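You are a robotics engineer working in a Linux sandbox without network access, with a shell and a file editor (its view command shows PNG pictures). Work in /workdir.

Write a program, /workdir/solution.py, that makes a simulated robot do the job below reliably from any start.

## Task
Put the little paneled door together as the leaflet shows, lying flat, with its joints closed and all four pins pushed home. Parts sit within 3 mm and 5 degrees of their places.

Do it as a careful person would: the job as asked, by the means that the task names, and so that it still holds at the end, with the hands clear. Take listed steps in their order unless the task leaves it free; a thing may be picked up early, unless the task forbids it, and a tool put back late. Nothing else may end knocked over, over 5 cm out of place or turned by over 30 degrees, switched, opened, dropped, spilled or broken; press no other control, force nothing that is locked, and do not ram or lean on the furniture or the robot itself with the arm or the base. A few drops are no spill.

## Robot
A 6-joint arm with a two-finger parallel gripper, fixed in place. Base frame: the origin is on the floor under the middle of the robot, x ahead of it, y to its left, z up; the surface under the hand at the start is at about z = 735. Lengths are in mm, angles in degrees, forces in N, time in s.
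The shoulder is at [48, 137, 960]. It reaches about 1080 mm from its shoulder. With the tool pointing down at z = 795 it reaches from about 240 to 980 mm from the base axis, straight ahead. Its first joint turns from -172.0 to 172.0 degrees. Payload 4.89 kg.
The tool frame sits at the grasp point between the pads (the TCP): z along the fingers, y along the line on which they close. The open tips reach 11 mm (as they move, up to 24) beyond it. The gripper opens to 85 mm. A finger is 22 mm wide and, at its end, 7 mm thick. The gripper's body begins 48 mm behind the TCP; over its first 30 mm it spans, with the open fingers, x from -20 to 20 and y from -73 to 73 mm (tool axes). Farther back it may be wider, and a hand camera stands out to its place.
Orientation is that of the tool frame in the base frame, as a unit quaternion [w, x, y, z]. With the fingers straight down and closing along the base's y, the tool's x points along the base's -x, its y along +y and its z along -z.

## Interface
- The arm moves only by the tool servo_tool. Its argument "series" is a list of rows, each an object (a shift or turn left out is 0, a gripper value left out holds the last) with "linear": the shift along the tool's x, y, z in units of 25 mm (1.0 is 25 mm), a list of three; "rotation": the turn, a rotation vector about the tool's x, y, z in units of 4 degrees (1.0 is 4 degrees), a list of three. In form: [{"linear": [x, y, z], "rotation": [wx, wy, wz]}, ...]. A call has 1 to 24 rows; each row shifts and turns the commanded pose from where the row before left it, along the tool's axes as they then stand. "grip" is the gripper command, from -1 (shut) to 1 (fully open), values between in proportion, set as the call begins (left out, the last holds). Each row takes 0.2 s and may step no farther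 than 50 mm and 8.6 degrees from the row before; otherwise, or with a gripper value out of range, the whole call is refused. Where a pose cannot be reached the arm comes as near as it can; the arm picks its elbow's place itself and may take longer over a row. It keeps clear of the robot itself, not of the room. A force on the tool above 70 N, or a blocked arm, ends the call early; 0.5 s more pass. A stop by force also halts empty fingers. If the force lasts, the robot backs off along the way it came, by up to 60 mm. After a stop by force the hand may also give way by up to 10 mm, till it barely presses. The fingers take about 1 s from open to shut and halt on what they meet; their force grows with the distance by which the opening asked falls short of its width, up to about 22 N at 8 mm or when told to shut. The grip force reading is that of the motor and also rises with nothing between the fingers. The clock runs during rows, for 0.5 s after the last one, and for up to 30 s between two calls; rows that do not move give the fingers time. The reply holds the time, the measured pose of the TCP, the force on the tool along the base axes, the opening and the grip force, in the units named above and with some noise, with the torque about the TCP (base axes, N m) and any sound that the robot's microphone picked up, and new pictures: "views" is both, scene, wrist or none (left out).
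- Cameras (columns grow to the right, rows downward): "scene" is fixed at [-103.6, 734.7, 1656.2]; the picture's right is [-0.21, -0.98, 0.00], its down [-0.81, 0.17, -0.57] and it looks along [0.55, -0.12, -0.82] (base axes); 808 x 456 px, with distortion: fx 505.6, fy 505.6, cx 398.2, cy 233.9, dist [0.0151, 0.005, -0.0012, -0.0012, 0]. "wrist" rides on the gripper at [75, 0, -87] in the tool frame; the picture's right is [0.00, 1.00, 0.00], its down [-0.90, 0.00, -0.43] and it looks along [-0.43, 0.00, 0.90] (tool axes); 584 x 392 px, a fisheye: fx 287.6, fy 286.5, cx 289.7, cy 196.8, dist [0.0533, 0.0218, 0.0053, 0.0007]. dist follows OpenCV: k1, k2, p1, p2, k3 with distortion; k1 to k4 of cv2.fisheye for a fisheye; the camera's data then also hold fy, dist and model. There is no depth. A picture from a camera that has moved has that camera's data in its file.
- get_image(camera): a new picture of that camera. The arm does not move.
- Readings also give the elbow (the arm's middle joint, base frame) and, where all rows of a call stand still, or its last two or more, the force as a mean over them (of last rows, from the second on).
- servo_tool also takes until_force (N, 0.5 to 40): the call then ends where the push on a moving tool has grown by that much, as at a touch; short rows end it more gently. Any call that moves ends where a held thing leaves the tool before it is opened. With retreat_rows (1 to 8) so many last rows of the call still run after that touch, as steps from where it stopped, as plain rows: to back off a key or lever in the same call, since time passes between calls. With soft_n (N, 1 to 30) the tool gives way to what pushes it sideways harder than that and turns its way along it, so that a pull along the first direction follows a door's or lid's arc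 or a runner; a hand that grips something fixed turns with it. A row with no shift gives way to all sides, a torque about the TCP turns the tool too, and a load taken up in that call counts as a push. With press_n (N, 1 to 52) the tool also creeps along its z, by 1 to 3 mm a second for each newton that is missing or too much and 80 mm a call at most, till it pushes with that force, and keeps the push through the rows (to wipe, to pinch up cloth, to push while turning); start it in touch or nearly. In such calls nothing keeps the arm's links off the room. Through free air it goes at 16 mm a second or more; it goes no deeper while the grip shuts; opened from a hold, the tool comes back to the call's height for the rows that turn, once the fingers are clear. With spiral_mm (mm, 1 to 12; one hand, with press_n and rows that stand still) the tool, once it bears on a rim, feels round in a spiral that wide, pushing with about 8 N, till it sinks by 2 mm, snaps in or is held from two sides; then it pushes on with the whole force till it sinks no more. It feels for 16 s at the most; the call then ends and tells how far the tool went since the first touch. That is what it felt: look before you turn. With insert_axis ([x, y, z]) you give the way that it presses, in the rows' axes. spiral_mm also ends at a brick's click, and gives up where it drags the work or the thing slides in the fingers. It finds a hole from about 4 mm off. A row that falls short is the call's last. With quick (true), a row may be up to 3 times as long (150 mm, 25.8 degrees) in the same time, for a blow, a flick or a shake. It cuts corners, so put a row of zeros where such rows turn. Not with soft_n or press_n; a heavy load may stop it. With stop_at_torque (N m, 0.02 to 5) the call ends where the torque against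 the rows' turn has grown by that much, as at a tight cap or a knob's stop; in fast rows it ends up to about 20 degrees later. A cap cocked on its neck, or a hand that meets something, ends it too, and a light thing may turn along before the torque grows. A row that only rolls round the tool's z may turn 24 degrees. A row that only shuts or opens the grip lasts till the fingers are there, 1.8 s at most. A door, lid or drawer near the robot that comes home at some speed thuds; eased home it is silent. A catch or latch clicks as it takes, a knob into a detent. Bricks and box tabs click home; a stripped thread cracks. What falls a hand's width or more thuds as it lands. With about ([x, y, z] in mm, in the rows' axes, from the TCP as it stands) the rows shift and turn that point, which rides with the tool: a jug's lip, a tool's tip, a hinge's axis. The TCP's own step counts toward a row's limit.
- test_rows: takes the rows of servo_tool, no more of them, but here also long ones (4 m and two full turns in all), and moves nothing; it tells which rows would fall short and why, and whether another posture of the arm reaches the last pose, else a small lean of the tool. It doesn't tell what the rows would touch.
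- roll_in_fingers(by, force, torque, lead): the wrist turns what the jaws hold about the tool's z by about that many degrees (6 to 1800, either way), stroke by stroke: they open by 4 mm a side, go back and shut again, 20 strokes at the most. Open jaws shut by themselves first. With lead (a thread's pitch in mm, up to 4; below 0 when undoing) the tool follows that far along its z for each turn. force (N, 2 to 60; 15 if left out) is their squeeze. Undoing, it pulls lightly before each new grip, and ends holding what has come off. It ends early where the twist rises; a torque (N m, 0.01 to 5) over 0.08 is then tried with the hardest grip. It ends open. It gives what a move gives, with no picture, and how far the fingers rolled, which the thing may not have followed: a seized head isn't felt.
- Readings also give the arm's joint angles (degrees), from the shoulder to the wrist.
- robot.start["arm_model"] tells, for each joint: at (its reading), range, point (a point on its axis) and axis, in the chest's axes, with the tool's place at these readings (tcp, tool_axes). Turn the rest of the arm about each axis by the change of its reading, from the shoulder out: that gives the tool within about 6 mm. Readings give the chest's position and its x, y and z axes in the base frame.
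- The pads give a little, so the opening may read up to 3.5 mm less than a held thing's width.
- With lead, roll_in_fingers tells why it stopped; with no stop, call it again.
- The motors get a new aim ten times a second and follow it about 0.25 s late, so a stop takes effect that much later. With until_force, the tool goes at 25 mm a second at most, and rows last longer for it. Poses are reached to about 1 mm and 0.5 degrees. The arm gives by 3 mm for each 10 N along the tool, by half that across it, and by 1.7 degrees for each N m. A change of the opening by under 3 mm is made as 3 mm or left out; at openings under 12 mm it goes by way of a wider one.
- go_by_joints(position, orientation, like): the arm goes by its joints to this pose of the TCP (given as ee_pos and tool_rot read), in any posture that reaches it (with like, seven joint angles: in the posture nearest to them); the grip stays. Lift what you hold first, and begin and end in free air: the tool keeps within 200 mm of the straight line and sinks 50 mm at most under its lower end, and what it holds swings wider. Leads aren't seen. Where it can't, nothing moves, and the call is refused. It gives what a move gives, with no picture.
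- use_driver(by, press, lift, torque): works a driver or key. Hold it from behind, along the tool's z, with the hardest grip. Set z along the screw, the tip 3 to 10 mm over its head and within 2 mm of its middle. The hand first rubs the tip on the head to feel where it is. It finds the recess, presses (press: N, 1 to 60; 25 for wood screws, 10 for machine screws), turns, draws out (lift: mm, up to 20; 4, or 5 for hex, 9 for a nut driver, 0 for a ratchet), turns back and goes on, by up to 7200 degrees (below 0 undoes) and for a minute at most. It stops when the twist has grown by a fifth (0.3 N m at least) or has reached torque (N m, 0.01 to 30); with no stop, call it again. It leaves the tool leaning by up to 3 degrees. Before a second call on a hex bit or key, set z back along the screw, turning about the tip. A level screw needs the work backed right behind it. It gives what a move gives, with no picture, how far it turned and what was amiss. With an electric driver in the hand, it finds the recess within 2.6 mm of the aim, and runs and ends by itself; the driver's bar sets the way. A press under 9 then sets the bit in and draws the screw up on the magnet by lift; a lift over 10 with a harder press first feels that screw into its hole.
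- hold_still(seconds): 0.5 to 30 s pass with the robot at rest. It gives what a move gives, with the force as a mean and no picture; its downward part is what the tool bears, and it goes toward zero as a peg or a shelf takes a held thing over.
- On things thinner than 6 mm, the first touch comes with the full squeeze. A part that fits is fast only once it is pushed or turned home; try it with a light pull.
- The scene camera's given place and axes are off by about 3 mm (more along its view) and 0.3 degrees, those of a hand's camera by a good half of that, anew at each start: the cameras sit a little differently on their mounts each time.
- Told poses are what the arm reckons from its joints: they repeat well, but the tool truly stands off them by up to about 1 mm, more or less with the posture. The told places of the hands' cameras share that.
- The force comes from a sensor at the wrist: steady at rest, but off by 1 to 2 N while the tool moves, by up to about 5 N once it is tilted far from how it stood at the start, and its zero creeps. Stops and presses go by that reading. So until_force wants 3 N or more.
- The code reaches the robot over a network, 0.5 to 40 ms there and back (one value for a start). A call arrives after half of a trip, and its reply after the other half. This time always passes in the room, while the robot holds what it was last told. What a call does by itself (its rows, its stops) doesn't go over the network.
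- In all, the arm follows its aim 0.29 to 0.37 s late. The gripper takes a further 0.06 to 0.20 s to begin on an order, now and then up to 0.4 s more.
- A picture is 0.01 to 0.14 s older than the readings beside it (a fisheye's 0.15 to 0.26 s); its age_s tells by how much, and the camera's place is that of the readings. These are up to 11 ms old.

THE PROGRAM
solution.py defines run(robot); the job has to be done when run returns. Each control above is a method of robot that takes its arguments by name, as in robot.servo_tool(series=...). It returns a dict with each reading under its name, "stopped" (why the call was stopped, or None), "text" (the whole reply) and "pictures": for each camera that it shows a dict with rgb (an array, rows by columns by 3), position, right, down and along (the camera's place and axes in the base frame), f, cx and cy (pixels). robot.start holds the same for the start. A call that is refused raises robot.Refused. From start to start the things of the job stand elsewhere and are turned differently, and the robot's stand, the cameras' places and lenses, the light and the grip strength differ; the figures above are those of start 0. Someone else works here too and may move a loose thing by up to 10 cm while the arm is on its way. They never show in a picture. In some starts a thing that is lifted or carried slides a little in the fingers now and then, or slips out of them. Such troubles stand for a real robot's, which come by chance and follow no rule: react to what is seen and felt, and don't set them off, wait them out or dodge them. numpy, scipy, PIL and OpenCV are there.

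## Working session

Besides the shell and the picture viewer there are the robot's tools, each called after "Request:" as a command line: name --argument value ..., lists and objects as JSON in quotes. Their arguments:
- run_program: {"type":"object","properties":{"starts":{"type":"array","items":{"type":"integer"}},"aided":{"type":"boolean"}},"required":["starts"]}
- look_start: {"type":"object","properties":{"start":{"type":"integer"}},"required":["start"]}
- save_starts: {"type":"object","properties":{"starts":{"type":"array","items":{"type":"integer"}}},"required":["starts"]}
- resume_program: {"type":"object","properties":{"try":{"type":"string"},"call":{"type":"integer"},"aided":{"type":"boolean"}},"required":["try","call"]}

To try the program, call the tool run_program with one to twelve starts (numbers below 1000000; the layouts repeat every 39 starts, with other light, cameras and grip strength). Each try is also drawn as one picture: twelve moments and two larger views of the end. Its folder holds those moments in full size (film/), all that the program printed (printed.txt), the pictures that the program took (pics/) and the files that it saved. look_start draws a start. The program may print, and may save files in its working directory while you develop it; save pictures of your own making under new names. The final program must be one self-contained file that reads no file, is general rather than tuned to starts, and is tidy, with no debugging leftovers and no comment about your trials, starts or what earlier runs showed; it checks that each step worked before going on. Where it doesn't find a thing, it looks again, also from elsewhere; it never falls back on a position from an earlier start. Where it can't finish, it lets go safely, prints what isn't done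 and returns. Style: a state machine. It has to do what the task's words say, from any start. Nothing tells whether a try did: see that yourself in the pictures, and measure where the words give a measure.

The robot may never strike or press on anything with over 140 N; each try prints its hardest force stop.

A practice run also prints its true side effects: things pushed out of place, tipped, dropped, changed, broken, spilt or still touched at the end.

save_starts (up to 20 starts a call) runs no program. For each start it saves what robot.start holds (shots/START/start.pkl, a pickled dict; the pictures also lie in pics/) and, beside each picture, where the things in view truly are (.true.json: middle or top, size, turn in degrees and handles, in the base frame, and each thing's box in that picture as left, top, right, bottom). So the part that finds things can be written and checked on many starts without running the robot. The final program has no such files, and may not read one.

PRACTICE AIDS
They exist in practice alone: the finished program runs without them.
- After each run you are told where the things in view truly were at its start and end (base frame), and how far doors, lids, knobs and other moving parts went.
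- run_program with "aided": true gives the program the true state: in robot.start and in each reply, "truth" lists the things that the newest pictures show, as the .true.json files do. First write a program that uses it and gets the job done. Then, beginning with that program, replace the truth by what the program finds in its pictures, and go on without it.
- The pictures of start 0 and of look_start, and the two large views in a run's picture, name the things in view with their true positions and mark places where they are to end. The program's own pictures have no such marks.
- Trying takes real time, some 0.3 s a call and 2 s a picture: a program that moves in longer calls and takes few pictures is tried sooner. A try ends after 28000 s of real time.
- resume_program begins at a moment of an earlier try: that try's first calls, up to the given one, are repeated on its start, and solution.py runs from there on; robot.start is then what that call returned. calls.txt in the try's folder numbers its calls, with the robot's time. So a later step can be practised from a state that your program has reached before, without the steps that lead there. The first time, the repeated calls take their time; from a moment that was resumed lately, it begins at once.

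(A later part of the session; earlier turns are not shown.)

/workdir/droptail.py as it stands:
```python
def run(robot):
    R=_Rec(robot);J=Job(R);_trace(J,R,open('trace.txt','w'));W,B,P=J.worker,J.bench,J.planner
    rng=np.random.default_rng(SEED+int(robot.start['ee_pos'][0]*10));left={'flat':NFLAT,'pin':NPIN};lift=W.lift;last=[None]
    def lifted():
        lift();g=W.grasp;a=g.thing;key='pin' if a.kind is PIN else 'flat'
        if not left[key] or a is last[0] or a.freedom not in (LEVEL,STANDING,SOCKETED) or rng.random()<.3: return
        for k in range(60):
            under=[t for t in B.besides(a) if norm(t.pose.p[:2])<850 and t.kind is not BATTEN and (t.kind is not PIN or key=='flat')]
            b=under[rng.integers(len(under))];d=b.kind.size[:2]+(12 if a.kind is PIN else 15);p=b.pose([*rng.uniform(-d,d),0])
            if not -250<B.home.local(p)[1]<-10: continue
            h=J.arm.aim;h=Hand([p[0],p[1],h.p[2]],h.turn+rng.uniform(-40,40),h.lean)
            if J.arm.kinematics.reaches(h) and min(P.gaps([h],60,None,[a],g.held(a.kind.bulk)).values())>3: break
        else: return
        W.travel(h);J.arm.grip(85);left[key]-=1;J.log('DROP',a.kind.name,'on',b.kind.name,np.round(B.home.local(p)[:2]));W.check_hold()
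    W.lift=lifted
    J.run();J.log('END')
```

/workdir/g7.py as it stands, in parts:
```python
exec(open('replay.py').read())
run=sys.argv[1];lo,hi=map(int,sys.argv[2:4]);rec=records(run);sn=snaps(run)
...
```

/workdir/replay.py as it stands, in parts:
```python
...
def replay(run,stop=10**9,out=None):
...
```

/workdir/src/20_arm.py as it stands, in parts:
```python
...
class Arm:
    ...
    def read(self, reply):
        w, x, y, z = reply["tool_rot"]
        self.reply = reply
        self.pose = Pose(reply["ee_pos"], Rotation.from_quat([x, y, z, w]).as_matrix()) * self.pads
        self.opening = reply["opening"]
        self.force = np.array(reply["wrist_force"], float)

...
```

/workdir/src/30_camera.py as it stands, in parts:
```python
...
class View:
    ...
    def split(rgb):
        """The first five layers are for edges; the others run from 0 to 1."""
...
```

```bash
cd /workdir; export OMP_NUM_THREADS=1 OPENBLAS_NUM_THREADS=1; cat > g8.py <<'P'
# replays the first survey of recorded runs and compares what is found
exec(open('replay.py').read())
import re
runs=[f.split('/')[1] for f in sorted(glob.glob('runs/02[6-8]*/trace.txt'))]
for run in runs[int(sys.argv[1])::2]:
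    L=open(f'runs/{run}/trace.txt').read().split('\n');i=next(i for i,l in enumerate(L) if 'SURVEY' in l);n=int(L[i].split()[0])
    out=io.StringIO();replay(run,n,out);M=out.getvalue().split('\n')
    def things(L):
        i=next((i for i,l in enumerate(L) if 'SURVEY' in l),None)
        if i is None: return None,[]
        r=[]
        for l in L[i+1:]:
            m=re.match(r'\s*\d+ +\d+s       ([a-z ]+)\(([-\d.]+),([-\d.]+)',l)
            if not m: break
            r.append((m[1],float(m[2]),float(m[3])))
        return int(L[i].split()[0]),r
    (n0,a),(n1,b)=things(L),things(M)
    d=[min([np.hypot(x[1]-y[1],x[2]-y[2]) for y in b if y[0]==x[0]] or [99]) for x in a]
    print(run,n0,n1,len(a),len(b),round(max(d),1),flush=True)
P
(python3 g8.py 0 > g6a.txt 2>&1 &  python3 g8.py 1 > g6b.txt 2>&1; wait); cat g6a.txt g6b.txt | sort | awk '{printf "%s | ", $0}'
```

```text
026_start26 19 19 13 13 0.0 | 026_start27 22 22 13 13 0.0 | 026_start28 17 17 13 13 0.0 | 026_start29 17 17 13 13 0.0 | 026_start30 19 19 13 13 0.1 | 026_start31 21 21 13 13 0.0 | 026_start33 17 17 13 13 0.1 | 026_start35 17 17 13 13 0.0 | 026_start36 19 19 13 13 0.0 | 026_start38 19 19 13 13 0.0 | 027_start40 19 19 13 13 0.0 | 027_start41 19 19 13 13 0.1 | 027_start45 17 17 13 13 0.0 | 027_start46 19 19 13 13 0.0 | 027_start49 17 17 13 13 0.0 | 027_start50 17 17 13 13 0.0 | 027_start54 17 17 13 13 0.0 | 027_start60 21 21 13 13 0.1 | 027_start70 19 19 13 13 0.0 | 027_start74 17 17 13 13 0.1 | 028_start39 17 17 13 13 0.1 | 028_start42 21 21 13 13 0.0 | 028_start44 17 17 13 13 0.0 | 028_start47 21 21 13 13 0.1 | 028_start48 17 17 13 13 0.0 | 028_start51 17 17 13 13 0.1 | 028_start52 19 19 13 13 0.1 | 028_start53 19 19 13 13 0.1 | 028_start55 19 19 13 13 0.0 | 028_start56 19 19 13 13 0.1 | 028_start57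 19 19 13 13 0.1 | 028_start58 17 17 13 13 0.1 | 
```

```bash
cd /workdir; ls; wc -l src/*.py; cat build.sh; cat mkdrop.sh; cat tr.sh
```

```text
__pycache__
a1.py
a2.py
a3.py
a4.py
a5.py
a6.py
a7.py
a8.py
a9.py
b1.py
b2.py
b3.py
b4.py
build.sh
cam.py
d1.py
d2.py
dcase.py
dev.py
dev_survey.py
devtail.py
droptail.py
e1.py
e2.py
e3.py
e4.py
ed.py
f1.py
f2.py
f3.py
f4.py
f5.py
f6.py
f7.py
f8.py
f9.py
g1.py
g2.py
g3.pkl
g3.py
g4.py
g5.py
g6.py
g6a.txt
g6b.txt
g7.py
g8.py
hinge.json
lay.py
lib.py
mkdrop.sh
mont.py
old_survey_solution.py
pics
plugs.pkl
replay.py
runs
shots
sim.py
simpin.py
smoke.py
solution.py
src
src_bak_016
src_bak_018
src_bak_020
src_bak_027
start0
t1.py
t10.py
t11.py
t12.py
t13.py
t14.py
t15.py
t16.py
t17.py
t2.py
t3.py
t4.py
t5.py
t6.py
t7.py
t8.py
t9.py
tr.sh
v
   174 src/10_geometry.py
   184 src/20_arm.py
   166 src/30_camera.py
   309 src/40_things.py
    55 src/45_door.py
   432 src/50_bench.py
   357 src/60_planner.py
   276 src/70_hands.py
   282 src/80_job.py
  2235 total
#!/bin/bash
# ./build.sh -> final solution.py ; ./build.sh dev -> with recorder and trace
cd /workdir; cat src/*.py > solution.py; [ "$1" = dev ] && cat devtail.py >> solution.py; python3 -m py_compile solution.py
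#!/bin/bash
cd /workdir; ./build.sh dev; echo "SEED,NFLAT,NPIN=$1,$2,$3" >> solution.py; cat droptail.py >> solution.py
#!/bin/bash
# brief of a trace: actions, setbacks, odd loads
for r in "$@"; do echo "== $r"; python3 - $r <<'P'
import sys,re
out=[]
for l in open(f'/workdir/runs/{sys.argv[1]}/trace.txt'):
    n=l.split()[0];b=l[10:].strip()
    m=re.match(r'(CARRY|SLIDE|PUSH|PLUG|PRESS|EXAMINE) (\w{3})',b)
    if m:
        lean=re.search(r'lean(-?\d+)',b);out.append(m[1][:2].lower()+':'+m[2]+(f'/{lean[1]}' if lean and lean[1]!='0' else ''))
    elif b.startswith(('GONE','SETBACK','END','DROP','examined')): out.append(f'\n[{n} {b.replace("<run_path>.","").replace("a move was stopped: stopped in","").replace("; the commanded pose is now the measured one","")[:150]}]\n')
    elif b.startswith('load'):
        v=[float(x) for x in re.findall(r'-?\d+\.\d*',b.split('true')[0])]
        if v[1]<.7 or max(map(abs,v[2:5]))>2.8 or max(map(abs,v[5:8]))>4: out.append(f'\n[{n} {b[:150]}]\n')
    elif b.startswith('move STOP'):
        v=[float(x) for x in re.findall(r'-?\d+\.\d*',b.split('miss')[1])]
        if max(map(abs,v[:3]))>7.5: out.append(f'[{n} stop {v[:3]}]')
print(' '.join(out).replace('\n \n','\n'))
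P
done
```

```bash
cd /workdir; cat src/10_geometry.py src/20_arm.py src/30_camera.py
```

```text
"""Puts the paneled door together in the order of its leaflet.

Lengths are in mm, angles in degrees, forces in N.  The door's frame sits under the middle of
the hinge stile: x along the stile, y towards the batten behind it, z up from the bench.
"""
import contextlib
import enum
import functools
import itertools

import cv2
import numpy as np
from scipy.spatial import ConvexHull
from scipy.spatial.transform import Rotation


class Setback(Exception):
    """A step did not go as meant; the state machine looks again and tries anew."""


class NoVantage(Setback):
    """The hand's camera cannot get a view of a spot."""


# ----------------------------------------------------------------------------------------------
# Geometry
# ----------------------------------------------------------------------------------------------

UP = np.array([0.0, 0.0, 1.0])


def rotation(vector):
    return Rotation.from_rotvec(vector, degrees=True).as_matrix()


def rotation_vector(matrix):
    return Rotation.from_matrix(matrix).as_rotvec(degrees=True)


def about_z(angle):
    c, s = np.cos(np.radians(angle)), np.sin(np.radians(angle))
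    return np.array([[c, -s, 0.0], [s, c, 0.0], [0.0, 0.0, 1.0]])


def heading(vector):
    return np.degrees(np.arctan2(vector[1], vector[0]))


def wrap(angle, period=360.0):
    return (angle + period / 2) % period - period / 2


def norm(vectors):
    return np.linalg.norm(vectors, axis=-1)


def unit(vectors):
    return vectors / (norm(vectors)[..., None] + 1e-12)


def angle_between(first, second):
    return norm(rotation_vector(first.axes.T @ second.axes))


class Pose:
    """A rigid frame.  Called with points of its own, it gives them in its parent's frame."""

    def __init__(self, p, axes=None):
        self.p = np.array(p, float)
        self.axes = np.eye(3) if axes is None else axes

    def __call__(self, points):
        return np.asarray(points, float) @ self.axes.T + self.p

    def __mul__(self, other):
        return Pose(self(other.p), self.axes @ other.axes)

    def local(self, points):
        return (np.asarray(points, float) - self.p) @ self.axes

    def inverse(self):
        return Pose(-self.p @ self.axes, self.axes.T)

    def nudged(self, step):
        """Shifted by step[:3] and turned by step[3:], both along its own axes."""
        return self * Pose(step[:3], rotation(step[3:]))

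    @property
    def yaw(self):
        return heading(self.axes[:, 0])

    @property
    def tilt(self):
        return np.degrees(np.arccos(np.clip(self.axes[2, 2], -1.0, 1.0)))


def flat(x, y, z=0.0, yaw=0.0):
    return Pose([x, y, z], about_z(yaw))


class Hand(Pose):
    """A pose of the tool.

    With no lean the fingers point down and the camera looks out towards yaw; a positive lean
    swings the fingertips out that way too.  cant is the slope of the closing line.
    """

    def __init__(self, p, yaw, lean=0.0, cant=0.0):
        c, s = np.cos(np.radians(lean)), np.sin(np.radians(lean))
        axes = np.array([[-c, 0.0, s], [0.0, 1.0, 0.0], [-s, 0.0, -c]])
        super().__init__(p, about_z(yaw) @ (rotation([cant, 0, 0]) @ axes if cant else axes))
        self.turn, self.lean, self.cant = yaw, lean, cant

    def shifted(self, by):
        return Hand(self.p + by, self.turn, self.lean, self.cant)

    def backed(self, distance):
        return self.shifted(-distance * self.axes[:, 2])

    def placing(self, point, target):
        """The same attitude, with a point of the tool's frame at the target."""
        return self.shifted(target - self(point))

    def at_height(self, z):
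        return self.shifted((z - self.p[2]) * UP)

    def carried(self, source, target):
        """Where the hand is once the thing it holds has gone from one level pose to another."""
        turn = target.yaw - source.yaw
        return Hand(target.p + about_z(turn) @ (self.p - source.p), self.turn + turn, self.lean)


def box(x, y, z):
    """The corners of a box; each argument is a range, or a half width about zero."""
    spans = [s if isinstance(s, tuple) else (-s, s) for s in (x, y, z)]
    return np.array(list(itertools.product(*spans)), float)


def ring(x, y, z, radius, count=20):
    angles = np.linspace(0, 2 * np.pi, count, endpoint=False)
    return np.stack([x + radius * np.cos(angles), y + radius * np.sin(angles), np.full(count, z)], 1)


def turned(*profile):
    """Points round a turned body on the z axis, from (height, radius) pairs."""
    return np.vstack([ring(0, 0, z, radius) for z, radius in profile])


def lattice(x, y, z, pitch):
    """Points that fill a box, given as for box()."""
    spans = [s if isinstance(s, tuple) else (-s, s) for s in (x, y, z)]
    ticks = [np.linspace(a, b, int(np.ceil(abs(b - a) / pitch)) + 1) for a, b in spans]
    return np.stack(np.meshgrid(*ticks, indexing="ij"), -1).reshape(-1, 3)


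class Solid:
    """A convex body, as its corner points and as the planes that bound it."""

    def __init__(self, *points):
        self.points = np.vstack(points)
        planes = np.unique(ConvexHull(self.points).equations.round(5), axis=0)
        self.normals, self.offsets = planes[:, :3], planes[:, 3]

    def distance(self, points):
        """How far the points are outside it, at least; below zero inside."""
        return (points @ self.normals.T + self.offsets).max(-1)

    def entry(self, eye, points):
        """Where the lines from eye through the points enter it (1 is at the point), or infinity."""
        rate = (points - eye) @ self.normals.T
        rate[abs(rate) < 1e-9] = 1e-9
        at = -(self.normals @ eye + self.offsets) / rate
        first = np.where(rate < 0, at, -np.inf).max(-1)
        return np.where(first < np.where(rate >= 0, at, np.inf).min(-1), first, np.inf)


# ----------------------------------------------------------------------------------------------
# The arm
# ----------------------------------------------------------------------------------------------

FULL_OPENING = 85.0
CAMERA_PLACE = np.array([75.0, 0.0, -87.0])


def tip_reach(opening):
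    """How far the fingertips stand out beyond the TCP."""
    return np.interp(opening, [0, 14, 25, 40, 55, 70, 85], [24.0, 24.1, 23.9, 22.3, 19.8, 16.0, 10.5])


def grip_command(opening):
    return float(np.clip(2 * opening / FULL_OPENING - 1, -1, 1))


def line(start, goal, pace):
    """Evenly spaced hands from start to goal, at most pace (mm) and 7 degrees apart."""
    first, last = (np.array([hand.turn, hand.lean, hand.cant]) for hand in (start, goal))
    swing = norm(last - first) * (1.3 if max(abs(start.cant), abs(goal.cant)) > 2 else 1.0)
    count = int(np.ceil(max(norm(goal.p - start.p) / pace, swing / 7.0, 1.0)))
    return [Hand(start.p + f * (goal.p - start.p), *(first + f * (last - first))) for f in np.arange(1, count + 1) / count]


class Kinematics:
    """Tells which poses the arm reaches with its elbow up."""

    STRETCH = 0.988
    ROLL_LIMIT = 166.0

    def __init__(self, start):
        model = start["arm_model"]
        points, axes = np.array(model["point"], float), np.array(model["axis"], float)
        side = axes[1]

        def link(a, b):
            return norm(np.cross(points[b] - points[a], side))

        self.base = points[0] + start["chest position"]
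        self.length = link(1, 3) + link(3, 4)
        self.offset = (points[5] - points[0]) @ side
        self.wrist = abs((points[6] - points[5]) @ axes[5])
        self.tool = abs((np.array(model["tcp"]) - points[5]) @ axes[6])

    def bearing(self, p):
        """The heading of the arm's plane when it reaches for p."""
        d = np.asarray(p)[:2] - self.base[:2]
        return heading(d) - np.degrees(np.arcsin(min(1.0, self.offset / norm(d))))

    def wrist_points(self, hand):
        """The wrist's two joints and the forearm's end, from the tool inwards."""
        along = hand.axes[:, 2]
        outer = hand.p - self.tool * along
        side = about_z(self.bearing(outer))[:, 1]
        inner = outer - self.wrist * unit(np.cross(along, side))
        return np.array([outer, inner, inner - self.offset * side])

    def solve(self, hand):
        """How far the arm is stretched (1 is straight) and the roll of its last joint."""
        outer, inner, forearm = self.wrist_points(hand)
        x, y, _ = (outer - inner) @ hand.axes
        return norm(forearm - self.base) / self.length, np.degrees(np.arctan2(y, -x))

    def reaches(self, hand):
        stretch, roll = self.solve(hand)
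        return 0.2 < stretch < self.STRETCH and abs(roll) < self.ROLL_LIMIT

    def unwound(self, hand):
        """The same pose, with the yaw counted the way that the last joint can turn to it."""
        bearing = self.bearing(hand.p - self.tool * hand.axes[:, 2])
        middle = bearing - self.solve(hand)[1]
        return Hand(hand.p, middle + wrap(hand.turn - middle), hand.lean, hand.cant)


class Arm:
    """Moves the tool.  Rows count from the commanded pose, which is tracked by a Kalman filter."""

    MAX_ROWS = 24
    REST = {"linear": [0.0, 0.0, 0.0]}
    SCATTER = np.diag([0.4, 0.4, 0.4, 0.15, 0.15, 0.15]) ** 2

    def __init__(self, robot):
        self.robot = robot
        self.kinematics = Kinematics(robot.start)
        self.pads = Pose([0, 0, 0])
        self.hindrance = None
        self.read(robot.start)
        self.command = self.pose
        self.doubt = 4 * self.SCATTER
        self.aim = self.hand

    def read(self, reply):
        w, x, y, z = reply["tool_rot"]
        self.reply = reply
        self.pose = Pose(reply["ee_pos"], Rotation.from_quat([x, y, z, w]).as_matrix()) * self.pads
        self.opening = reply["opening"]
        self.force = np.array(reply["wrist_force"], float)

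    def centre_on_pads(self, offset):
        """From now on poses are those of the true middle between the pads, offset along the tool's y."""
        self.pads = Pose([0, offset, 0])
        self.command = self.command * self.pads
        self.aim = self.aim.shifted(offset * self.aim.axes[:, 1])
        self.read(self.reply)

    @property
    def hand(self):
        """The measured pose as a Hand."""
        axes = self.pose.axes
        yaw = heading(axes[:, 1]) - 90
        x, _, z = about_z(yaw)[:, 0] @ axes
        return self.kinematics.unwound(Hand(self.pose.p, yaw, heading([-x, z]), round(np.degrees(np.arcsin(axes[2, 1])) / 2) * 2))

    def move(self, *goals, pace=35.0, guard=None, opening=None):
        """Goes through the goals in straight lines.  Returns False if it was stopped on the way."""
        path, last = [], self.aim
        for goal in goals:
            goal = self.kinematics.unwound(goal)
            path += line(last, goal, pace) + [goal] * (len(goals) > 1)
            last = goal
        options = {} if guard is None else {"until_force": guard}
        if opening is not None:
            options["grip"] = grip_command(opening)
        return all(self.send(path[i:i + self.MAX_ROWS], options)
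                   for i in range(0, len(path), self.MAX_ROWS))

    def send(self, path, options):
        rows, last = [], self.command
        for pose in path:
            step = self.pads * last.inverse() * pose * self.pads.inverse()
            rows.append({"linear": (step.p / 25).tolist(),
                         "rotation": (rotation_vector(step.axes) / 4).tolist()})
            last = pose
        start = self.command
        self.read(self.robot.servo_tool(series=rows, **options))
        fell_short = norm(path[-1].p - self.pose.p) > 12 or angle_between(path[-1], self.pose) > 3
        self.hindrance = self.reply["stopped"] or fell_short and "the arm fell short"
        self.aim = self.stopping_place(path) if self.hindrance else path[-1]
        self.track(start, self.hindrance)
        return not self.hindrance

    def stopping_place(self, path):
        """The commanded pose after a stop: on the path, as far along as the tool got."""
        nearest = min(path, key=lambda pose: norm(pose.p - self.pose.p) + angle_between(pose, self.pose))
        way = unit(path[-1].p - self.command.p)
        aim = nearest.shifted(way * ((self.pose.p - nearest.p) @ way))
        strayed = norm(aim.p - self.pose.p) > 2 or angle_between(aim, self.pose) > 1
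        return self.hand if strayed else aim

    def track(self, start, stopped):
        carry = np.eye(6)
        carry[:3, 3:] = np.radians(np.cross(self.aim.p - start.p, np.eye(3)))
        self.doubt = carry @ self.doubt @ carry.T + self.SCATTER * (1.0 if stopped else 0.01)
        miss = np.r_[self.pose.p - self.aim.p, rotation_vector(self.pose.axes @ self.aim.axes.T)]
        if norm(miss[:3]) > 3:
            self.doubt = self.doubt + 100 * self.SCATTER
        gain = self.doubt @ np.linalg.inv(self.doubt + self.SCATTER)
        drift = gain @ miss
        self.doubt = (np.eye(6) - gain) @ self.doubt
        self.command = Pose(self.aim.p + drift[:3], rotation(drift[3:]) @ self.aim.axes)

    def settle(self, goal):
        """Goes to a pose in free air and trims what the joints' stiction leaves."""
        self.move(goal)
        for _ in range(2):
            miss = goal.p - self.pose.p
            if norm(miss[:2]) < 0.45:
                break
            self.move(self.aim.shifted(0.7 * miss))

    def grip(self, opening):
        """Works the fingers with the arm at rest."""
        self.read(self.robot.servo_tool(series=[self.REST], grip=grip_command(opening)))

    def holds(self, width):
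        return abs(self.opening - width) < 0.15 * width + 2 and self.reply["gripper_force"] > 8

    def picture(self):
        """A wrist picture taken at rest."""
        self.read(self.robot.servo_tool(series=[self.REST], views="wrist"))
        return self.reply["pictures"]["wrist"]


# ----------------------------------------------------------------------------------------------
# Pictures
# ----------------------------------------------------------------------------------------------

MAT_COLOUR = np.array([150.0, 170.0, 140.0], np.float32)


def ramp(values, low, high):
    return np.clip((values - low) / (high - low), 0.0, 1.0)


def gripper_solids(opening):
    """Convex pieces that cover what the wrist camera sees of the gripper."""
    half, tip = opening / 2, tip_reach(opening)
    finger = [box(11, (half, half + 7.5), (tip - 38, tip)),
              box(9, (half + 3, half + 13.5), (tip - 45, tip - 3)),
              box(14, (half, half + 28), (tip - 58, tip - 40)),
              np.vstack([box(18, (half - 2, half + 31), (tip - 60, tip - 50)), box(20, (8, 52), (-80, -70))])]
    return [box(30, 47, (-90, -60))] + finger + [piece * [1, -1, 1] for piece in finger]


def mat_colour(rgb):
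    """The colour of the green mat in a picture, which sets its white balance and exposure."""
    colours = cv2.resize(rgb, None, fx=0.2, fy=0.2, interpolation=cv2.INTER_AREA).reshape(-1, 3)
    colours = colours[colours.min(1) > 40]
    green = colours[:, 1] / np.sqrt(colours[:, 0] * colours[:, 2]) - 0.6 * abs(np.log(colours[:, 0] / colours[:, 2]))
    tint = unit(np.median(colours[green >= np.percentile(green, 94)], 0))
    return np.percentile(colours[norm(unit(colours) - tint) < 0.04], 65, axis=0)


def unclipped(rgb):
    """Restores the red of over-exposed wood from its green and blue."""
    red, green, blue = cv2.split(rgb)
    return cv2.merge([red + ramp(red, 244, 252) * np.maximum(1.8 * green - 0.8 * blue - red, 0), green, blue])


class View:
    """A picture with its camera, split into layers that tell the materials apart."""

    def __init__(self, picture, tool=None, opening=None, mount=None):
        axes = np.array([picture[name] for name in ("right", "down", "along")], float).T
        self.told = Pose(picture["position"], Rotation.from_matrix(axes).as_matrix())
        self.focal = np.array([picture["f"], picture["fy"]], float)
        self.centre = np.array([picture["cx"], picture["cy"]], float)
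        self.distortion = np.array(picture["dist"], float)
        self.fisheye = picture["model"] == "fisheye"
        self.tool, self.opening = tool, opening
        rgb = np.asarray(picture["rgb"], np.float32)
        self.layers = self.split(unclipped(rgb) * (MAT_COLOUR / mat_colour(rgb)).astype(np.float32))
        self.correct(mount)

    def correct(self, mount):
        """Applies the camera's place on its mount, if that is known; slack is the error left, in mm."""
        self.frame, self.slack = (self.told, 3.0) if mount is None else (self.told.nudged(mount), 0.6)
        self.clear = np.pad(np.ones(np.subtract(self.layers["warm"].shape, 6), np.float32), 3)
        if self.tool is not None:
            for solid in gripper_solids(self.opening):
                self.paint(self.clear, self.tool(solid), 0.0, rim=7 if mount is None else 3)

    @staticmethod
    def split(rgb):
        """The first five layers are for edges; the others run from 0 to 1."""
        red, green, blue = cv2.split(cv2.GaussianBlur(rgb, (0, 0), 0.7))
        warm = red - green + 0.3 * (red - blue)
        light = 0.6 * red + 0.4 * green
        dim = red - 1.8 * green
        saturation = (red - blue) / (red + 1)
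        hue = (green - blue) / (np.maximum(red - blue, 0) + 8)
        wood = ramp(warm, -5, 30) * ramp(light, 110, 170)
        pale = ramp(light, 150, 205) * ramp(saturation, 0.38, 0.26)
        return {
            "warm": warm, "light": light, "dim": dim, "black": -light, "blue": blue,
            "dark": ramp(light, 175, 115),
            "wood": wood, "pale": pale, "any wood": np.maximum(wood, pale),
            "white": ramp(light, 165, 230) * ramp(saturation, 0.30, 0.17),
            "walnut": ramp(dim, -125, -90) * ramp(red - green, 2, 14) * ramp(hue, 0.62, 0.45),
            "brass": ramp(blue / (green + 1), 0.58, 0.42) * ramp(green, 80, 110),
            "mat": ramp((green - np.maximum(red, blue)) / (green + 1), 0.02, 0.07),
            "foreign": np.maximum(ramp(warm, 25, 45), ramp(light, 60, 40)),
        }

    def looks_down_on(self, point):
        """Whether the camera is near and steep enough to show the details of a level face there."""
        sight = self.frame.p - point
        return sight @ sight < 620 * sight[2] and sight[2] > 0.45 * norm(sight)

    def project(self, points):
        x, y, z = np.moveaxis(self.frame.local(points), -1, 0)
        k = self.distortion
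        if self.fisheye:
            radius = np.hypot(x, y) + 1e-9
            angle = np.minimum(np.arctan2(radius, z), 1.6)
            scale = angle * np.polyval([k[3], k[2], k[1], k[0], 1.0], angle ** 2) / radius
            a, b = x * scale, y * scale
        else:
            a, b = x / np.maximum(z, 1.0), y / np.maximum(z, 1.0)
            r2 = np.minimum(a * a + b * b, 2.0)
            scale = np.polyval([k[4], k[1], k[0], 1.0], r2)
            a, b = (a * scale + 2 * k[2] * a * b + k[3] * (r2 + 2 * a * a),
                    b * scale + 2 * k[3] * a * b + k[2] * (r2 + 2 * b * b))
        return np.stack([a, b], -1) * self.focal + self.centre

    def outline(self, solid, pitch):
        """Points along the silhouette of a convex solid, each with the direction of its edge.

        They run so that the solid lies to the right of the direction in the picture.
        """
        local = self.frame.local(solid)
        plane = local[:, :2] / np.maximum(local[:, 2:], 5.0)
        corners = solid[cv2.convexHull(plane.astype(np.float32), returnPoints=False)[:, 0]]
        edges = np.roll(corners, -1, 0) - corners
        counts = np.maximum(np.rint(norm(edges) / pitch).astype(int), 1)
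        edge = np.repeat(np.arange(len(edges)), counts)
        along = (np.arange(len(edge)) - (np.cumsum(counts) - counts)[edge] + 0.5) / counts[edge]
        return corners[edge] + along[:, None] * edges[edge], unit(edges)[edge]

    def paint(self, canvas, solid, value, rim=0):
        """Fills a convex solid's silhouette, grown by rim pixels."""
        if self.frame.local(solid)[:, 2].max() < 5:
            return
        points, _ = self.outline(solid, 2.0)
        polygon = [np.rint(16 * self.project(points)).astype(np.int32)]
        cv2.fillPoly(canvas, polygon, value, shift=4)
        if rim:
            cv2.polylines(canvas, polygon, True, value, thickness=2 * rim, shift=4)

    @staticmethod
    def read(image, pixels):
        """An image's values at the pixels; zero outside it."""
        count = pixels.size // 2
        rows = np.zeros((count // 512 + 1, 512, 2), np.float32)
        rows.reshape(-1, 2)[:count] = pixels.reshape(-1, 2)
        return cv2.remap(image, rows, None, cv2.INTER_LINEAR).ravel()[:count].reshape(pixels.shape[:-1])

    def sample(self, layer, points):
        """A layer's values at points of the room, and which of them the gripper leaves in view."""
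        pixels = self.project(points)
        return self.read(self.layers[layer], pixels), self.read(self.clear, pixels) > 0.99

    def edges(self, layer, points, ways, span):
        """Looks within span pixels across an outline for the steepest fall of a layer.

        Gives the outward normals in the picture, the offsets of the falls along them, their
        strengths, and which of the points are in view.
        """
        pixels = self.project(points)
        tangents = unit(self.project(points + 0.3 * ways) - pixels)
        normals = np.stack([tangents[:, 1], -tangents[:, 0]], 1)
        steps = np.arange(-span - 1.5, span + 1.6, 0.5)
        across = pixels[:, None] + steps[:, None] * normals[:, None]
        profile = sum(self.read(self.layers[layer], across + shift * tangents[:, None]) for shift in (-1, 0, 1)) / 3
        fall = profile[:, :-4] - profile[:, 4:]
        peaks = (fall[:, 1:-1] >= fall[:, :-2]) & (fall[:, 1:-1] > fall[:, 2:])
        best = np.argmax(peaks * fall[:, 1:-1] * (1 - 0.4 * (steps[3:-3] / span) ** 2), 1)
        row = np.arange(len(best))
        before, peak, after = (fall[row, best + i] for i in range(3))
        offsets = steps[3:-3][best] + 0.25 * (after - before) / np.maximum(2 * peak - before - after, 1e-3)
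        seen = self.read(self.clear, across[:, [1, len(steps) // 2, -2]]).min(1) > 0.99
        return normals, offsets, peak * peaks[row, best], seen

    def gradient(self, points, normals):
        """How many pixels the points move along the normals for each mm along the room's axes."""
        moved = self.project(points[:, None] + 0.1 * np.eye(3)) - self.project(points)[:, None]
        return np.einsum("nij,nj->ni", moved, normals) / 0.1
```

```bash
cd /workdir; cat src/40_things.py src/45_door.py
```

```text
# ----------------------------------------------------------------------------------------------
# The things on the bench
# ----------------------------------------------------------------------------------------------

THICKNESS = 22.0
HOLE_RADIUS = 4.0
PIN_SHANK, PIN_LENGTH = 20.0, 33.0
PIN_HEAD = (PIN_SHANK + PIN_LENGTH) / 2
PIN_RESTS = ((90.0, 7.0), (79.0, 8.1))  # the tilts at which a pin can lie, with the height of its head's middle
LEVEL, STANDING, SOCKETED, UPRIGHT = [0, 1, 5], [0, 1], [2], [0, 1, 2]
LEANING, PINCHED, PERCHED = [0, 1, 2, 3, 4], [0, 1, 2, 4], [0, 1, 2, 3, 4, 5]


class Thing:
    """A thing of some kind at a pose.

    freedom lists the steps of Pose.nudged that a fit may take.  slot is its place in the door,
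    once it has been seen to sit there.  socket is the (thing, index) of the hole that a pin is in.
    """

    def __init__(self, kind, pose, freedom=LEVEL):
        self.kind, self.pose, self.freedom = kind, pose, freedom
        self.groove_evidence = 0.0
        self.slot = self.socket = None
        self.likeness = None

    def distance(self, points):
        local = self.pose.local(points)
        return np.min([solid.distance(local) for solid in self.kind.bodies], 0)

    def entry(self, eye, points, solids=None):
        eye, points = self.pose.local(eye), self.pose.local(points)
        return np.min([solid.entry(eye, points) for solid in solids or self.kind.bodies], 0)

    def mouth(self, index):
        return self.pose(self.kind.holes[index])

    @property
    def stance(self):
        """A level frame at its middle that turns with it."""
        if self.kind is not PIN:
            return flat(*self.middle, self.pose.yaw)
        return flat(*self.middle, heading(self.pose.axes[:, 2]) if self.freedom is LEANING else 0.0)

    @property
    def upended(self):
        return self.kind is not self.kind.part

    @property
    def bulk(self):
        return self.pose(self.kind.bulk)

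    @property
    def middle(self):
        return self.pose([0, 0, PIN_HEAD if self.kind is PIN else THICKNESS / 2])


class Kind:
    """The shape and look of a sort of thing.

    Its frame lies on the bench under its middle, with x along its length.  edge names the layer
    in which its outline shows.  marks are (layer, points) pairs that must all be seen on it; the
    first is its main face.  rims are (layer, points, ways) that run round dark spots on its top.
    It is the same again when turned by symmetry.  part is the kind that it counts as.
    """

    def __init__(self, name, solids, edge, marks, holes=(), fittings=(), rims=(), symmetry=360, part=None):
        self.name, self.solids, self.edge, self.symmetry, self.part = name, solids, edge, symmetry, part or self
        self.bodies = list(solids) + list(fittings)
        self.holes = np.array(holes, float).reshape(-1, 3)
        self.marks, self.rims = list(marks), list(rims)
        for hole in self.holes:
            rim = ring(*hole, HOLE_RADIUS, 12)
            self.rims.append(("light", rim, unit(np.cross(UP, rim - hole))))
        if len(holes):
            self.marks.append(("dark", np.vstack([ring(*hole, 1.5, 4) for hole in self.holes])))
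        corners = np.vstack([solid.points for solid in self.bodies])
        self.size = corners.max(0)
        inner = lattice(*self.size[:2], (0, self.size[2]), self.size[0] / 12 + 3)
        self.bulk = np.vstack([corners, inner[Thing(self, flat(0, 0)).distance(inner) < 0.1]])


def face(x, y, z, pitch=10):
    return lattice(x, y, (z, z), pitch)


def both_ends(points):
    return np.vstack([points, points * [-1, 1, 1]])


def hinge_leaf(x):
    """The front and side edges of a brass hinge leaf."""
    edges = [((x - 14, x + 14), (3.8, 3.8), [1, 0, 0]), ((x + 16,) * 2, (6, 15), [0, 1, 0]), ((x - 16,) * 2, (6, 15), [0, -1, 0])]
    return [("blue", face(x, y, THICKNESS + 0.5, 3), np.array([way], float)) for x, y, way in edges]


def stile(name, mark, **features):
    """The groove of a stile is on its -y side."""
    return Kind(name, [Solid(box(110, 20, (0, THICKNESS)))], "warm",
                [("wood", both_ends(face((22, 78), (-15, -3), THICKNESS))), mark],
                holes=[(90, -5, THICKNESS), (-90, -5, THICKNESS)], **features)


def rail(name, drilled):
    """The one groove of a drilled rail is on its +y side."""
    tenon = np.vstack([box((45, 71), 13, (7.5, 14.5)), box((74, 74), 10, (9.5, 12.5))])
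    marks = [("wood", face(38, 14, THICKNESS)), ("wood", both_ends(face((68, 68), 7, 14.5, 4)))]
    if not drilled:
        marks.append(("wood", both_ends(ring(60, 0, 14.5, 1.5, 4))))
    return Kind(name, [Solid(box(45, 20, (0, THICKNESS))), Solid(tenon), Solid(-tenon * [1, 1, -1])], "warm",
                marks, holes=[(60, 0, 14.5), (-60, 0, 14.5)] * drilled, symmetry=360 if drilled else 180)


def upended(part):
    """A flat part that stands on its edge, with its back towards +y."""
    turn = Pose([0, THICKNESS / 2, 20], rotation([90, 0, 0]))
    solids, fittings = ([Solid(turn(solid.points)) for solid in group] for group in (part.solids, part.bodies[len(part.solids):]))
    lips = face(part.solids[0].points[:, 0].max() - 7, 7.5, 40, 15)
    knob = [("walnut", turn(ring(0, 0, 39, 3, 8)))] * len(fittings)
    return Kind(f"upended {part.name}", solids, "warm", [("wood", lips)] + knob, fittings=fittings,
                symmetry=360 if fittings else 180, part=part)


BATTEN = Kind("batten", [Solid(box(129, 12.7, (0, 14)))], "warm",
              [("wood", face(118, (3, 8), 14))], symmetry=180)
HINGE_STILE = stile("hinge stile", ("brass", both_ends(face((40, 60), (9, 15), 23, 5))),
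                    rims=hinge_leaf(50) + hinge_leaf(-50))
KNOB_STILE = stile("knob stile", ("walnut", ring(0, 0, 43, 5, 8)),
                   fittings=[Solid(turned((THICKNESS, 11), (43, 11)))])
END_RAIL = rail("end rail", True)
MIDDLE_RAIL = rail("middle rail", False)
PANEL = Kind("panel", [Solid(box(49.8, 30, (8.8, 13.2))), Solid(box(43, 23, (0, THICKNESS)))], "light",
             [("pale", face(37, 17, THICKNESS))], symmetry=180)
HOLDER = Kind("pin holder", [Solid(box(38, 38, (0, 30)))], "warm",
              [("any wood", np.vstack([face(32, 5, 30), face(5, 32, 30)]))],
              holes=box(22, 22, (30, 30))[::2], symmetry=90)
PIN = Kind("pin", [Solid(turned((PIN_SHANK, 7), (PIN_LENGTH - 1.3, 7), (PIN_LENGTH, 5.7))),
                   Solid(turned((0, 2.3), (3, 3.7), (PIN_SHANK, 3.7)))],
           "dim", [("walnut", np.vstack([ring(0, 0, PIN_HEAD, 4.5, 8), turned((PIN_HEAD, 0))[:1]]))])
LEAFLET = Kind("leaflet", [Solid(box(210, (0, 193), (0, 0)), box(210, (95, 98), (265, 265)))], "light",
               [("white", lattice(200, (1.5, 1.5), (4.5, 4.5), 15))])
UPENDED = {part: upended(part) for part in (END_RAIL, MIDDLE_RAIL, KNOB_STILE)}
STOCK = {HINGE_STILE: 1, BATTEN: 1, KNOB_STILE: 1, HOLDER: 1, END_RAIL: 2, MIDDLE_RAIL: 1, PANEL: 2, PIN: 4}


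def first_hit(view, points, things):
    """Where the lines of sight through the points first meet one of the things (1 is at the point)."""
    eye, hits = view.frame.p, np.full(len(points), np.inf)
    ways = unit(points - eye)
    for thing in things:
        if len(points) and norm(np.cross(thing.middle - eye, ways)).min() < norm(thing.kind.size):
            hits = np.minimum(hits, thing.entry(eye, points))
    return hits


def outline_fit(view, thing, others, span):
    """Compares a thing's outline and rims with a picture.

    Gives, for the outline points in view: the points, their offsets in pixels to the edges found,
    whether an edge was found, and View.gradient there.
    """
    kind, eye, found = thing.kind, view.frame.p, []
    distance = norm(thing.middle - eye)
    if view.frame.local(thing.middle)[2] < 0.35 * distance:
        return None
    pixel = distance / view.focal[0]
    curves = [(kind.edge, *view.outline(thing.pose(solid.points), max(3.5 * pixel, 2.0)), False) for solid in kind.solids]
    curves += [(layer, thing.pose(points), ways @ thing.pose.axes.T, True) for layer, points, ways in kind.rims]
    for layer, points, ways, is_rim in curves:
        reach = min(span, 0.8 * HOLE_RADIUS / pixel) if is_rim else span
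        normals, offsets, strengths, seen = view.edges(layer, points, ways, max(reach, 2.0))
        gradient = view.gradient(points, normals)
        for gap in (1.5,) if is_rim else (1.5, 4.0):
            beside = points + gap * gradient / (gradient ** 2).sum(1)[:, None]
            in_front = 1 - 4.0 / distance
            seen &= first_hit(view, beside, others) > (in_front if is_rim or kind is PIN else 1e9)
            seen &= thing.entry(eye, beside) > (in_front if is_rim else 1e9)
        found.append((points[seen], offsets[seen], strengths[seen] > 12, gradient[seen]))
    return [np.concatenate(column) for column in zip(*found)]


def motion_terms(points, gradient, frame):
    """The change of the offsets for each unit of a step of the frame that carries the points."""
    turning = np.radians(np.cross(points - frame.p, gradient))
    return np.hstack([gradient @ frame.axes, turning @ frame.axes])


def trust(offsets, found, span):
    return found / (1 + (offsets / max(0.6, 0.3 * span)) ** 2) ** 2


def refine(thing, views, others, spans, doubt):
    """Moves a thing until its outline lies on the edges in the pictures.

    doubt is how far, in mm, its ends may be from where they are thought to be.
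    """
    free = thing.freedom
    stiffness = (np.repeat([1.0, np.radians(thing.kind.size.max())], 3)[free] / doubt) ** 2
    moved = np.zeros(6)
    for span in spans:
        normal, pull = np.diag(stiffness), -stiffness * moved[free]
        for view in views:
            fit = outline_fit(view, thing, others, span)
            if fit:
                points, offsets, found, gradient = fit
                terms = motion_terms(points, gradient, thing.pose)[:, free]
                weighted = terms.T * trust(offsets, found, span)
                normal, pull = normal + weighted @ terms, pull + weighted @ offsets
        step = np.zeros(6)
        step[free] = np.linalg.solve(normal, pull)
        thing.pose, moved = thing.pose.nudged(step), moved + step


def mark_scores(thing, views, others):
    """For each of a thing's marks: the mean of its layer there, and how much of it is in view."""
    scores = []
    for layer, points in thing.kind.marks:
        points, total, count = thing.pose(points), 0.0, 0
        for view in views:
            values, seen = view.sample(layer, points)
            seen &= first_hit(view, points, others) > 0.995
            if thing.kind is not PIN:
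                seen &= thing.entry(view.frame.p, points, thing.kind.solids) > 0.98
            total, count = total + values[seen].sum(), count + seen.sum()
        scores.append((total / max(count, 1), count / len(points)))
    return scores


def outline_score(thing, views, others):
    """The share of a thing's outline that lies on edges; a few stray points count for little."""
    close = [np.ones(10)]
    for view in views:
        fit = outline_fit(view, thing, others, 2.5 + round(view.slack))
        if fit:
            _, offsets, found, gradient = fit
            close.append(found & (abs(offsets) < 0.9 + view.slack * norm(gradient)))
    return np.concatenate(close).mean()


def likeness(thing, views, others):
    """How well the pictures bear a thing out, from 0 to 1, or None if they show too little of it."""
    marks = mark_scores(thing, views, others)
    if marks[0][1] < 0.5:
        return None
    return min([outline_score(thing, views, others)] + [1.4 * value for value, share in marks if share > 0.3])


def calibrate(things, views, spans=(8, 6, 4, 2.5, 2.5)):
    """Fits the things and the wrist camera's place on its mount together; gives the mount's step.

    Each picture may also be off by a little of its own, as the arm is in each posture.
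    """
    sizes = np.cumsum([0, 6] + [3] * len(views) + [len(thing.freedom) for thing in things])
    blocks = [np.arange(a, b) for a, b in zip(sizes, sizes[1:])]
    cameras = sizes[len(views) + 1]
    doubts = np.r_[2.0, 2.0, 2.0, 0.2, 0.2, 0.2, np.full(3 * len(views), 0.3), np.full(sizes[-1] - cameras, 5.0)]
    state = np.zeros(sizes[-1])
    for span in spans:
        normal, pull = np.diag(doubts ** -2), -state / doubts ** 2
        for view, own in zip(views, blocks[1:]):
            view.frame = view.told.nudged(state[:6])
            view.frame.p += state[own]
            for thing, block in zip(things, blocks[1 + len(views):]):
                fit = outline_fit(view, thing, [other for other in things if other is not thing], span)
                if fit:
                    points, offsets, found, gradient = fit
                    terms = np.hstack([-motion_terms(points, gradient, view.frame), -gradient,
                                       motion_terms(points, gradient, thing.pose)[:, thing.freedom]])
                    weighted = terms.T * trust(offsets, found, span) * (1.0 if thing.kind.edge == "warm" else 0.1)
                    index = np.r_[blocks[0], own, block]
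                    normal[np.ix_(index, index)] += weighted @ terms
                    pull[index] += weighted @ offsets
        change = np.linalg.solve(normal, pull)
        state[:cameras] += change[:cameras]
        for thing, block in zip(things, blocks[1 + len(views):]):
            step = np.zeros(6)
            step[thing.freedom] = change[block]
            thing.pose = thing.pose.nudged(step)
    for view in views:
        view.correct(state[:6])
    return state[:6]


def groove_evidence(rail, views, others):
    """Above zero if an end rail shows the dark band of a groove on its +y side and none on the other."""
    evidence = 0.0
    for view, side in itertools.product(views, (1, -1)):
        lip, groove = (rail.pose(lattice(36, (20 * side,) * 2, (z, z), 3)) for z in (5.5, 12))
        (bright, seen), (dark, _) = view.sample("light", lip), view.sample("light", groove)
        seen &= (first_hit(view, lip, others) > 0.99) & (bright > 10)
        facing = rail.pose.local(view.frame.p) * [1, side, 1] - [0, 20, 0]
        if view.slack < 1 and facing[1] > 0 and seen.sum() > 8:
            pixels = norm(view.project(groove) - view.project(lip)).mean() * facing[1] / norm(facing[:2])
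            darkening = 1 - dark[seen].mean() / bright[seen].mean()
            evidence += side * ramp(pixels, 1.5, 4.0) * np.clip(darkening / 0.08, -1, 1)
    return evidence


def pad_offset(view):
    """Where a picture shows the middle between the open pads, along the tool's y."""
    offsets = []
    for side in (1, -1):
        points = view.tool(lattice(8, (side * view.opening / 2,) * 2, (tip_reach(view.opening),) * 2, 2))
        ways = np.tile(side * view.tool.axes[:, 0], (len(points), 1))
        normals, found, _, _ = view.edges("black", points, ways, 8)
        offsets.append(np.median(found / (view.gradient(points, normals) @ view.tool.axes[:, 1])))
    return np.mean(offsets)


# ----------------------------------------------------------------------------------------------
# The door
# ----------------------------------------------------------------------------------------------

class Slot:
    """The place of a flat part in the door; the part slides into it along the door's y.

    It is laid down run_up short of its place, slid in the fingers, and pushed with the fingertips
    over the last push_length.  lane is the half width that the part and the fingers need.
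    """

    def __init__(self, kind, x, y, yaw, run_up, push_length, lane, play=1.0, side_play=2.4):
        self.kind, self.pose = kind, flat(x, y, 0, yaw)
        self.run_up, self.push_length, self.play, self.side_play = run_up, push_length, play, side_play
        self.half_width, depth, _ = abs(self.pose.axes @ kind.size)
        self.lane = Solid(box((x - lane, x + lane), (y - run_up - depth - 10, y + depth), (-5, 60)))

    def poses(self, door, short=0.0):
        """The poses that the part may have when it is still short of its place by that much."""
        return [door * flat(0, -short) * self.pose * flat(0, 0, 0, turn) for turn in range(0, 360, self.kind.symmetry)]

    def error(self, door, thing):
        """How far a part is beside its place, short of it, and turned."""
        beside, ahead, _ = door.local(thing.pose.p) - self.pose.p
        return beside, -ahead, wrap(thing.pose.yaw - door.yaw - self.pose.yaw, self.kind.symmetry)

    def nearest(self, door, thing, short):
        """That one of poses() which a part reaches with the least turning."""
        return min(self.poses(door, short), key=lambda pose: abs(wrap(pose.yaw - thing.pose.yaw)))

    def suits(self, thing):
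        return thing.kind is self.kind and thing.freedom is LEVEL

    def lined_up(self, door, thing):
        beside, short, turn = self.error(door, thing)
        return self.suits(thing) and abs(beside) < self.side_play + 6 and -5 < short < self.run_up + 12 and abs(turn) < 6

    def seats(self, door, thing, slack=0.0):
        beside, short, turn = self.error(door, thing)
        skew = abs(np.radians(turn)) * self.kind.size[0] * (self.kind.size[0] > 100)
        return (self.suits(thing) and abs(beside) < self.side_play + slack and abs(turn) < 3 + slack
                and -3.0 - slack < short + skew < self.play + slack)


BATTEN_PLACE = flat(0, 32.7)
HINGE_SLOT = Slot(HINGE_STILE, 0, 0, 0, run_up=30, push_length=45, lane=120, play=3.0, side_play=12.0)
RAIL_SLOTS = [Slot(kind, x, -65, yaw, run_up=40, push_length=0, lane=46)
              for kind, x, yaw in ((MIDDLE_RAIL, 0, 90), (END_RAIL, -90, -90), (END_RAIL, 90, 90))]
PANEL_SLOTS = [Slot(PANEL, x, -65, 90, run_up=132, push_length=76, lane=57, play=1.6, side_play=4.0) for x in (-45, 45)]
KNOB_SLOT = Slot(KNOB_STILE, 0, -130, 180, run_up=43, push_length=0, lane=120, play=1.2)
INNER_SLOTS = RAIL_SLOTS + PANEL_SLOTS
SLOTS = INNER_SLOTS + [KNOB_SLOT]
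PINNED_SLOTS = RAIL_SLOTS[:0:-1]  # in the order of the hinge stile's holes
```

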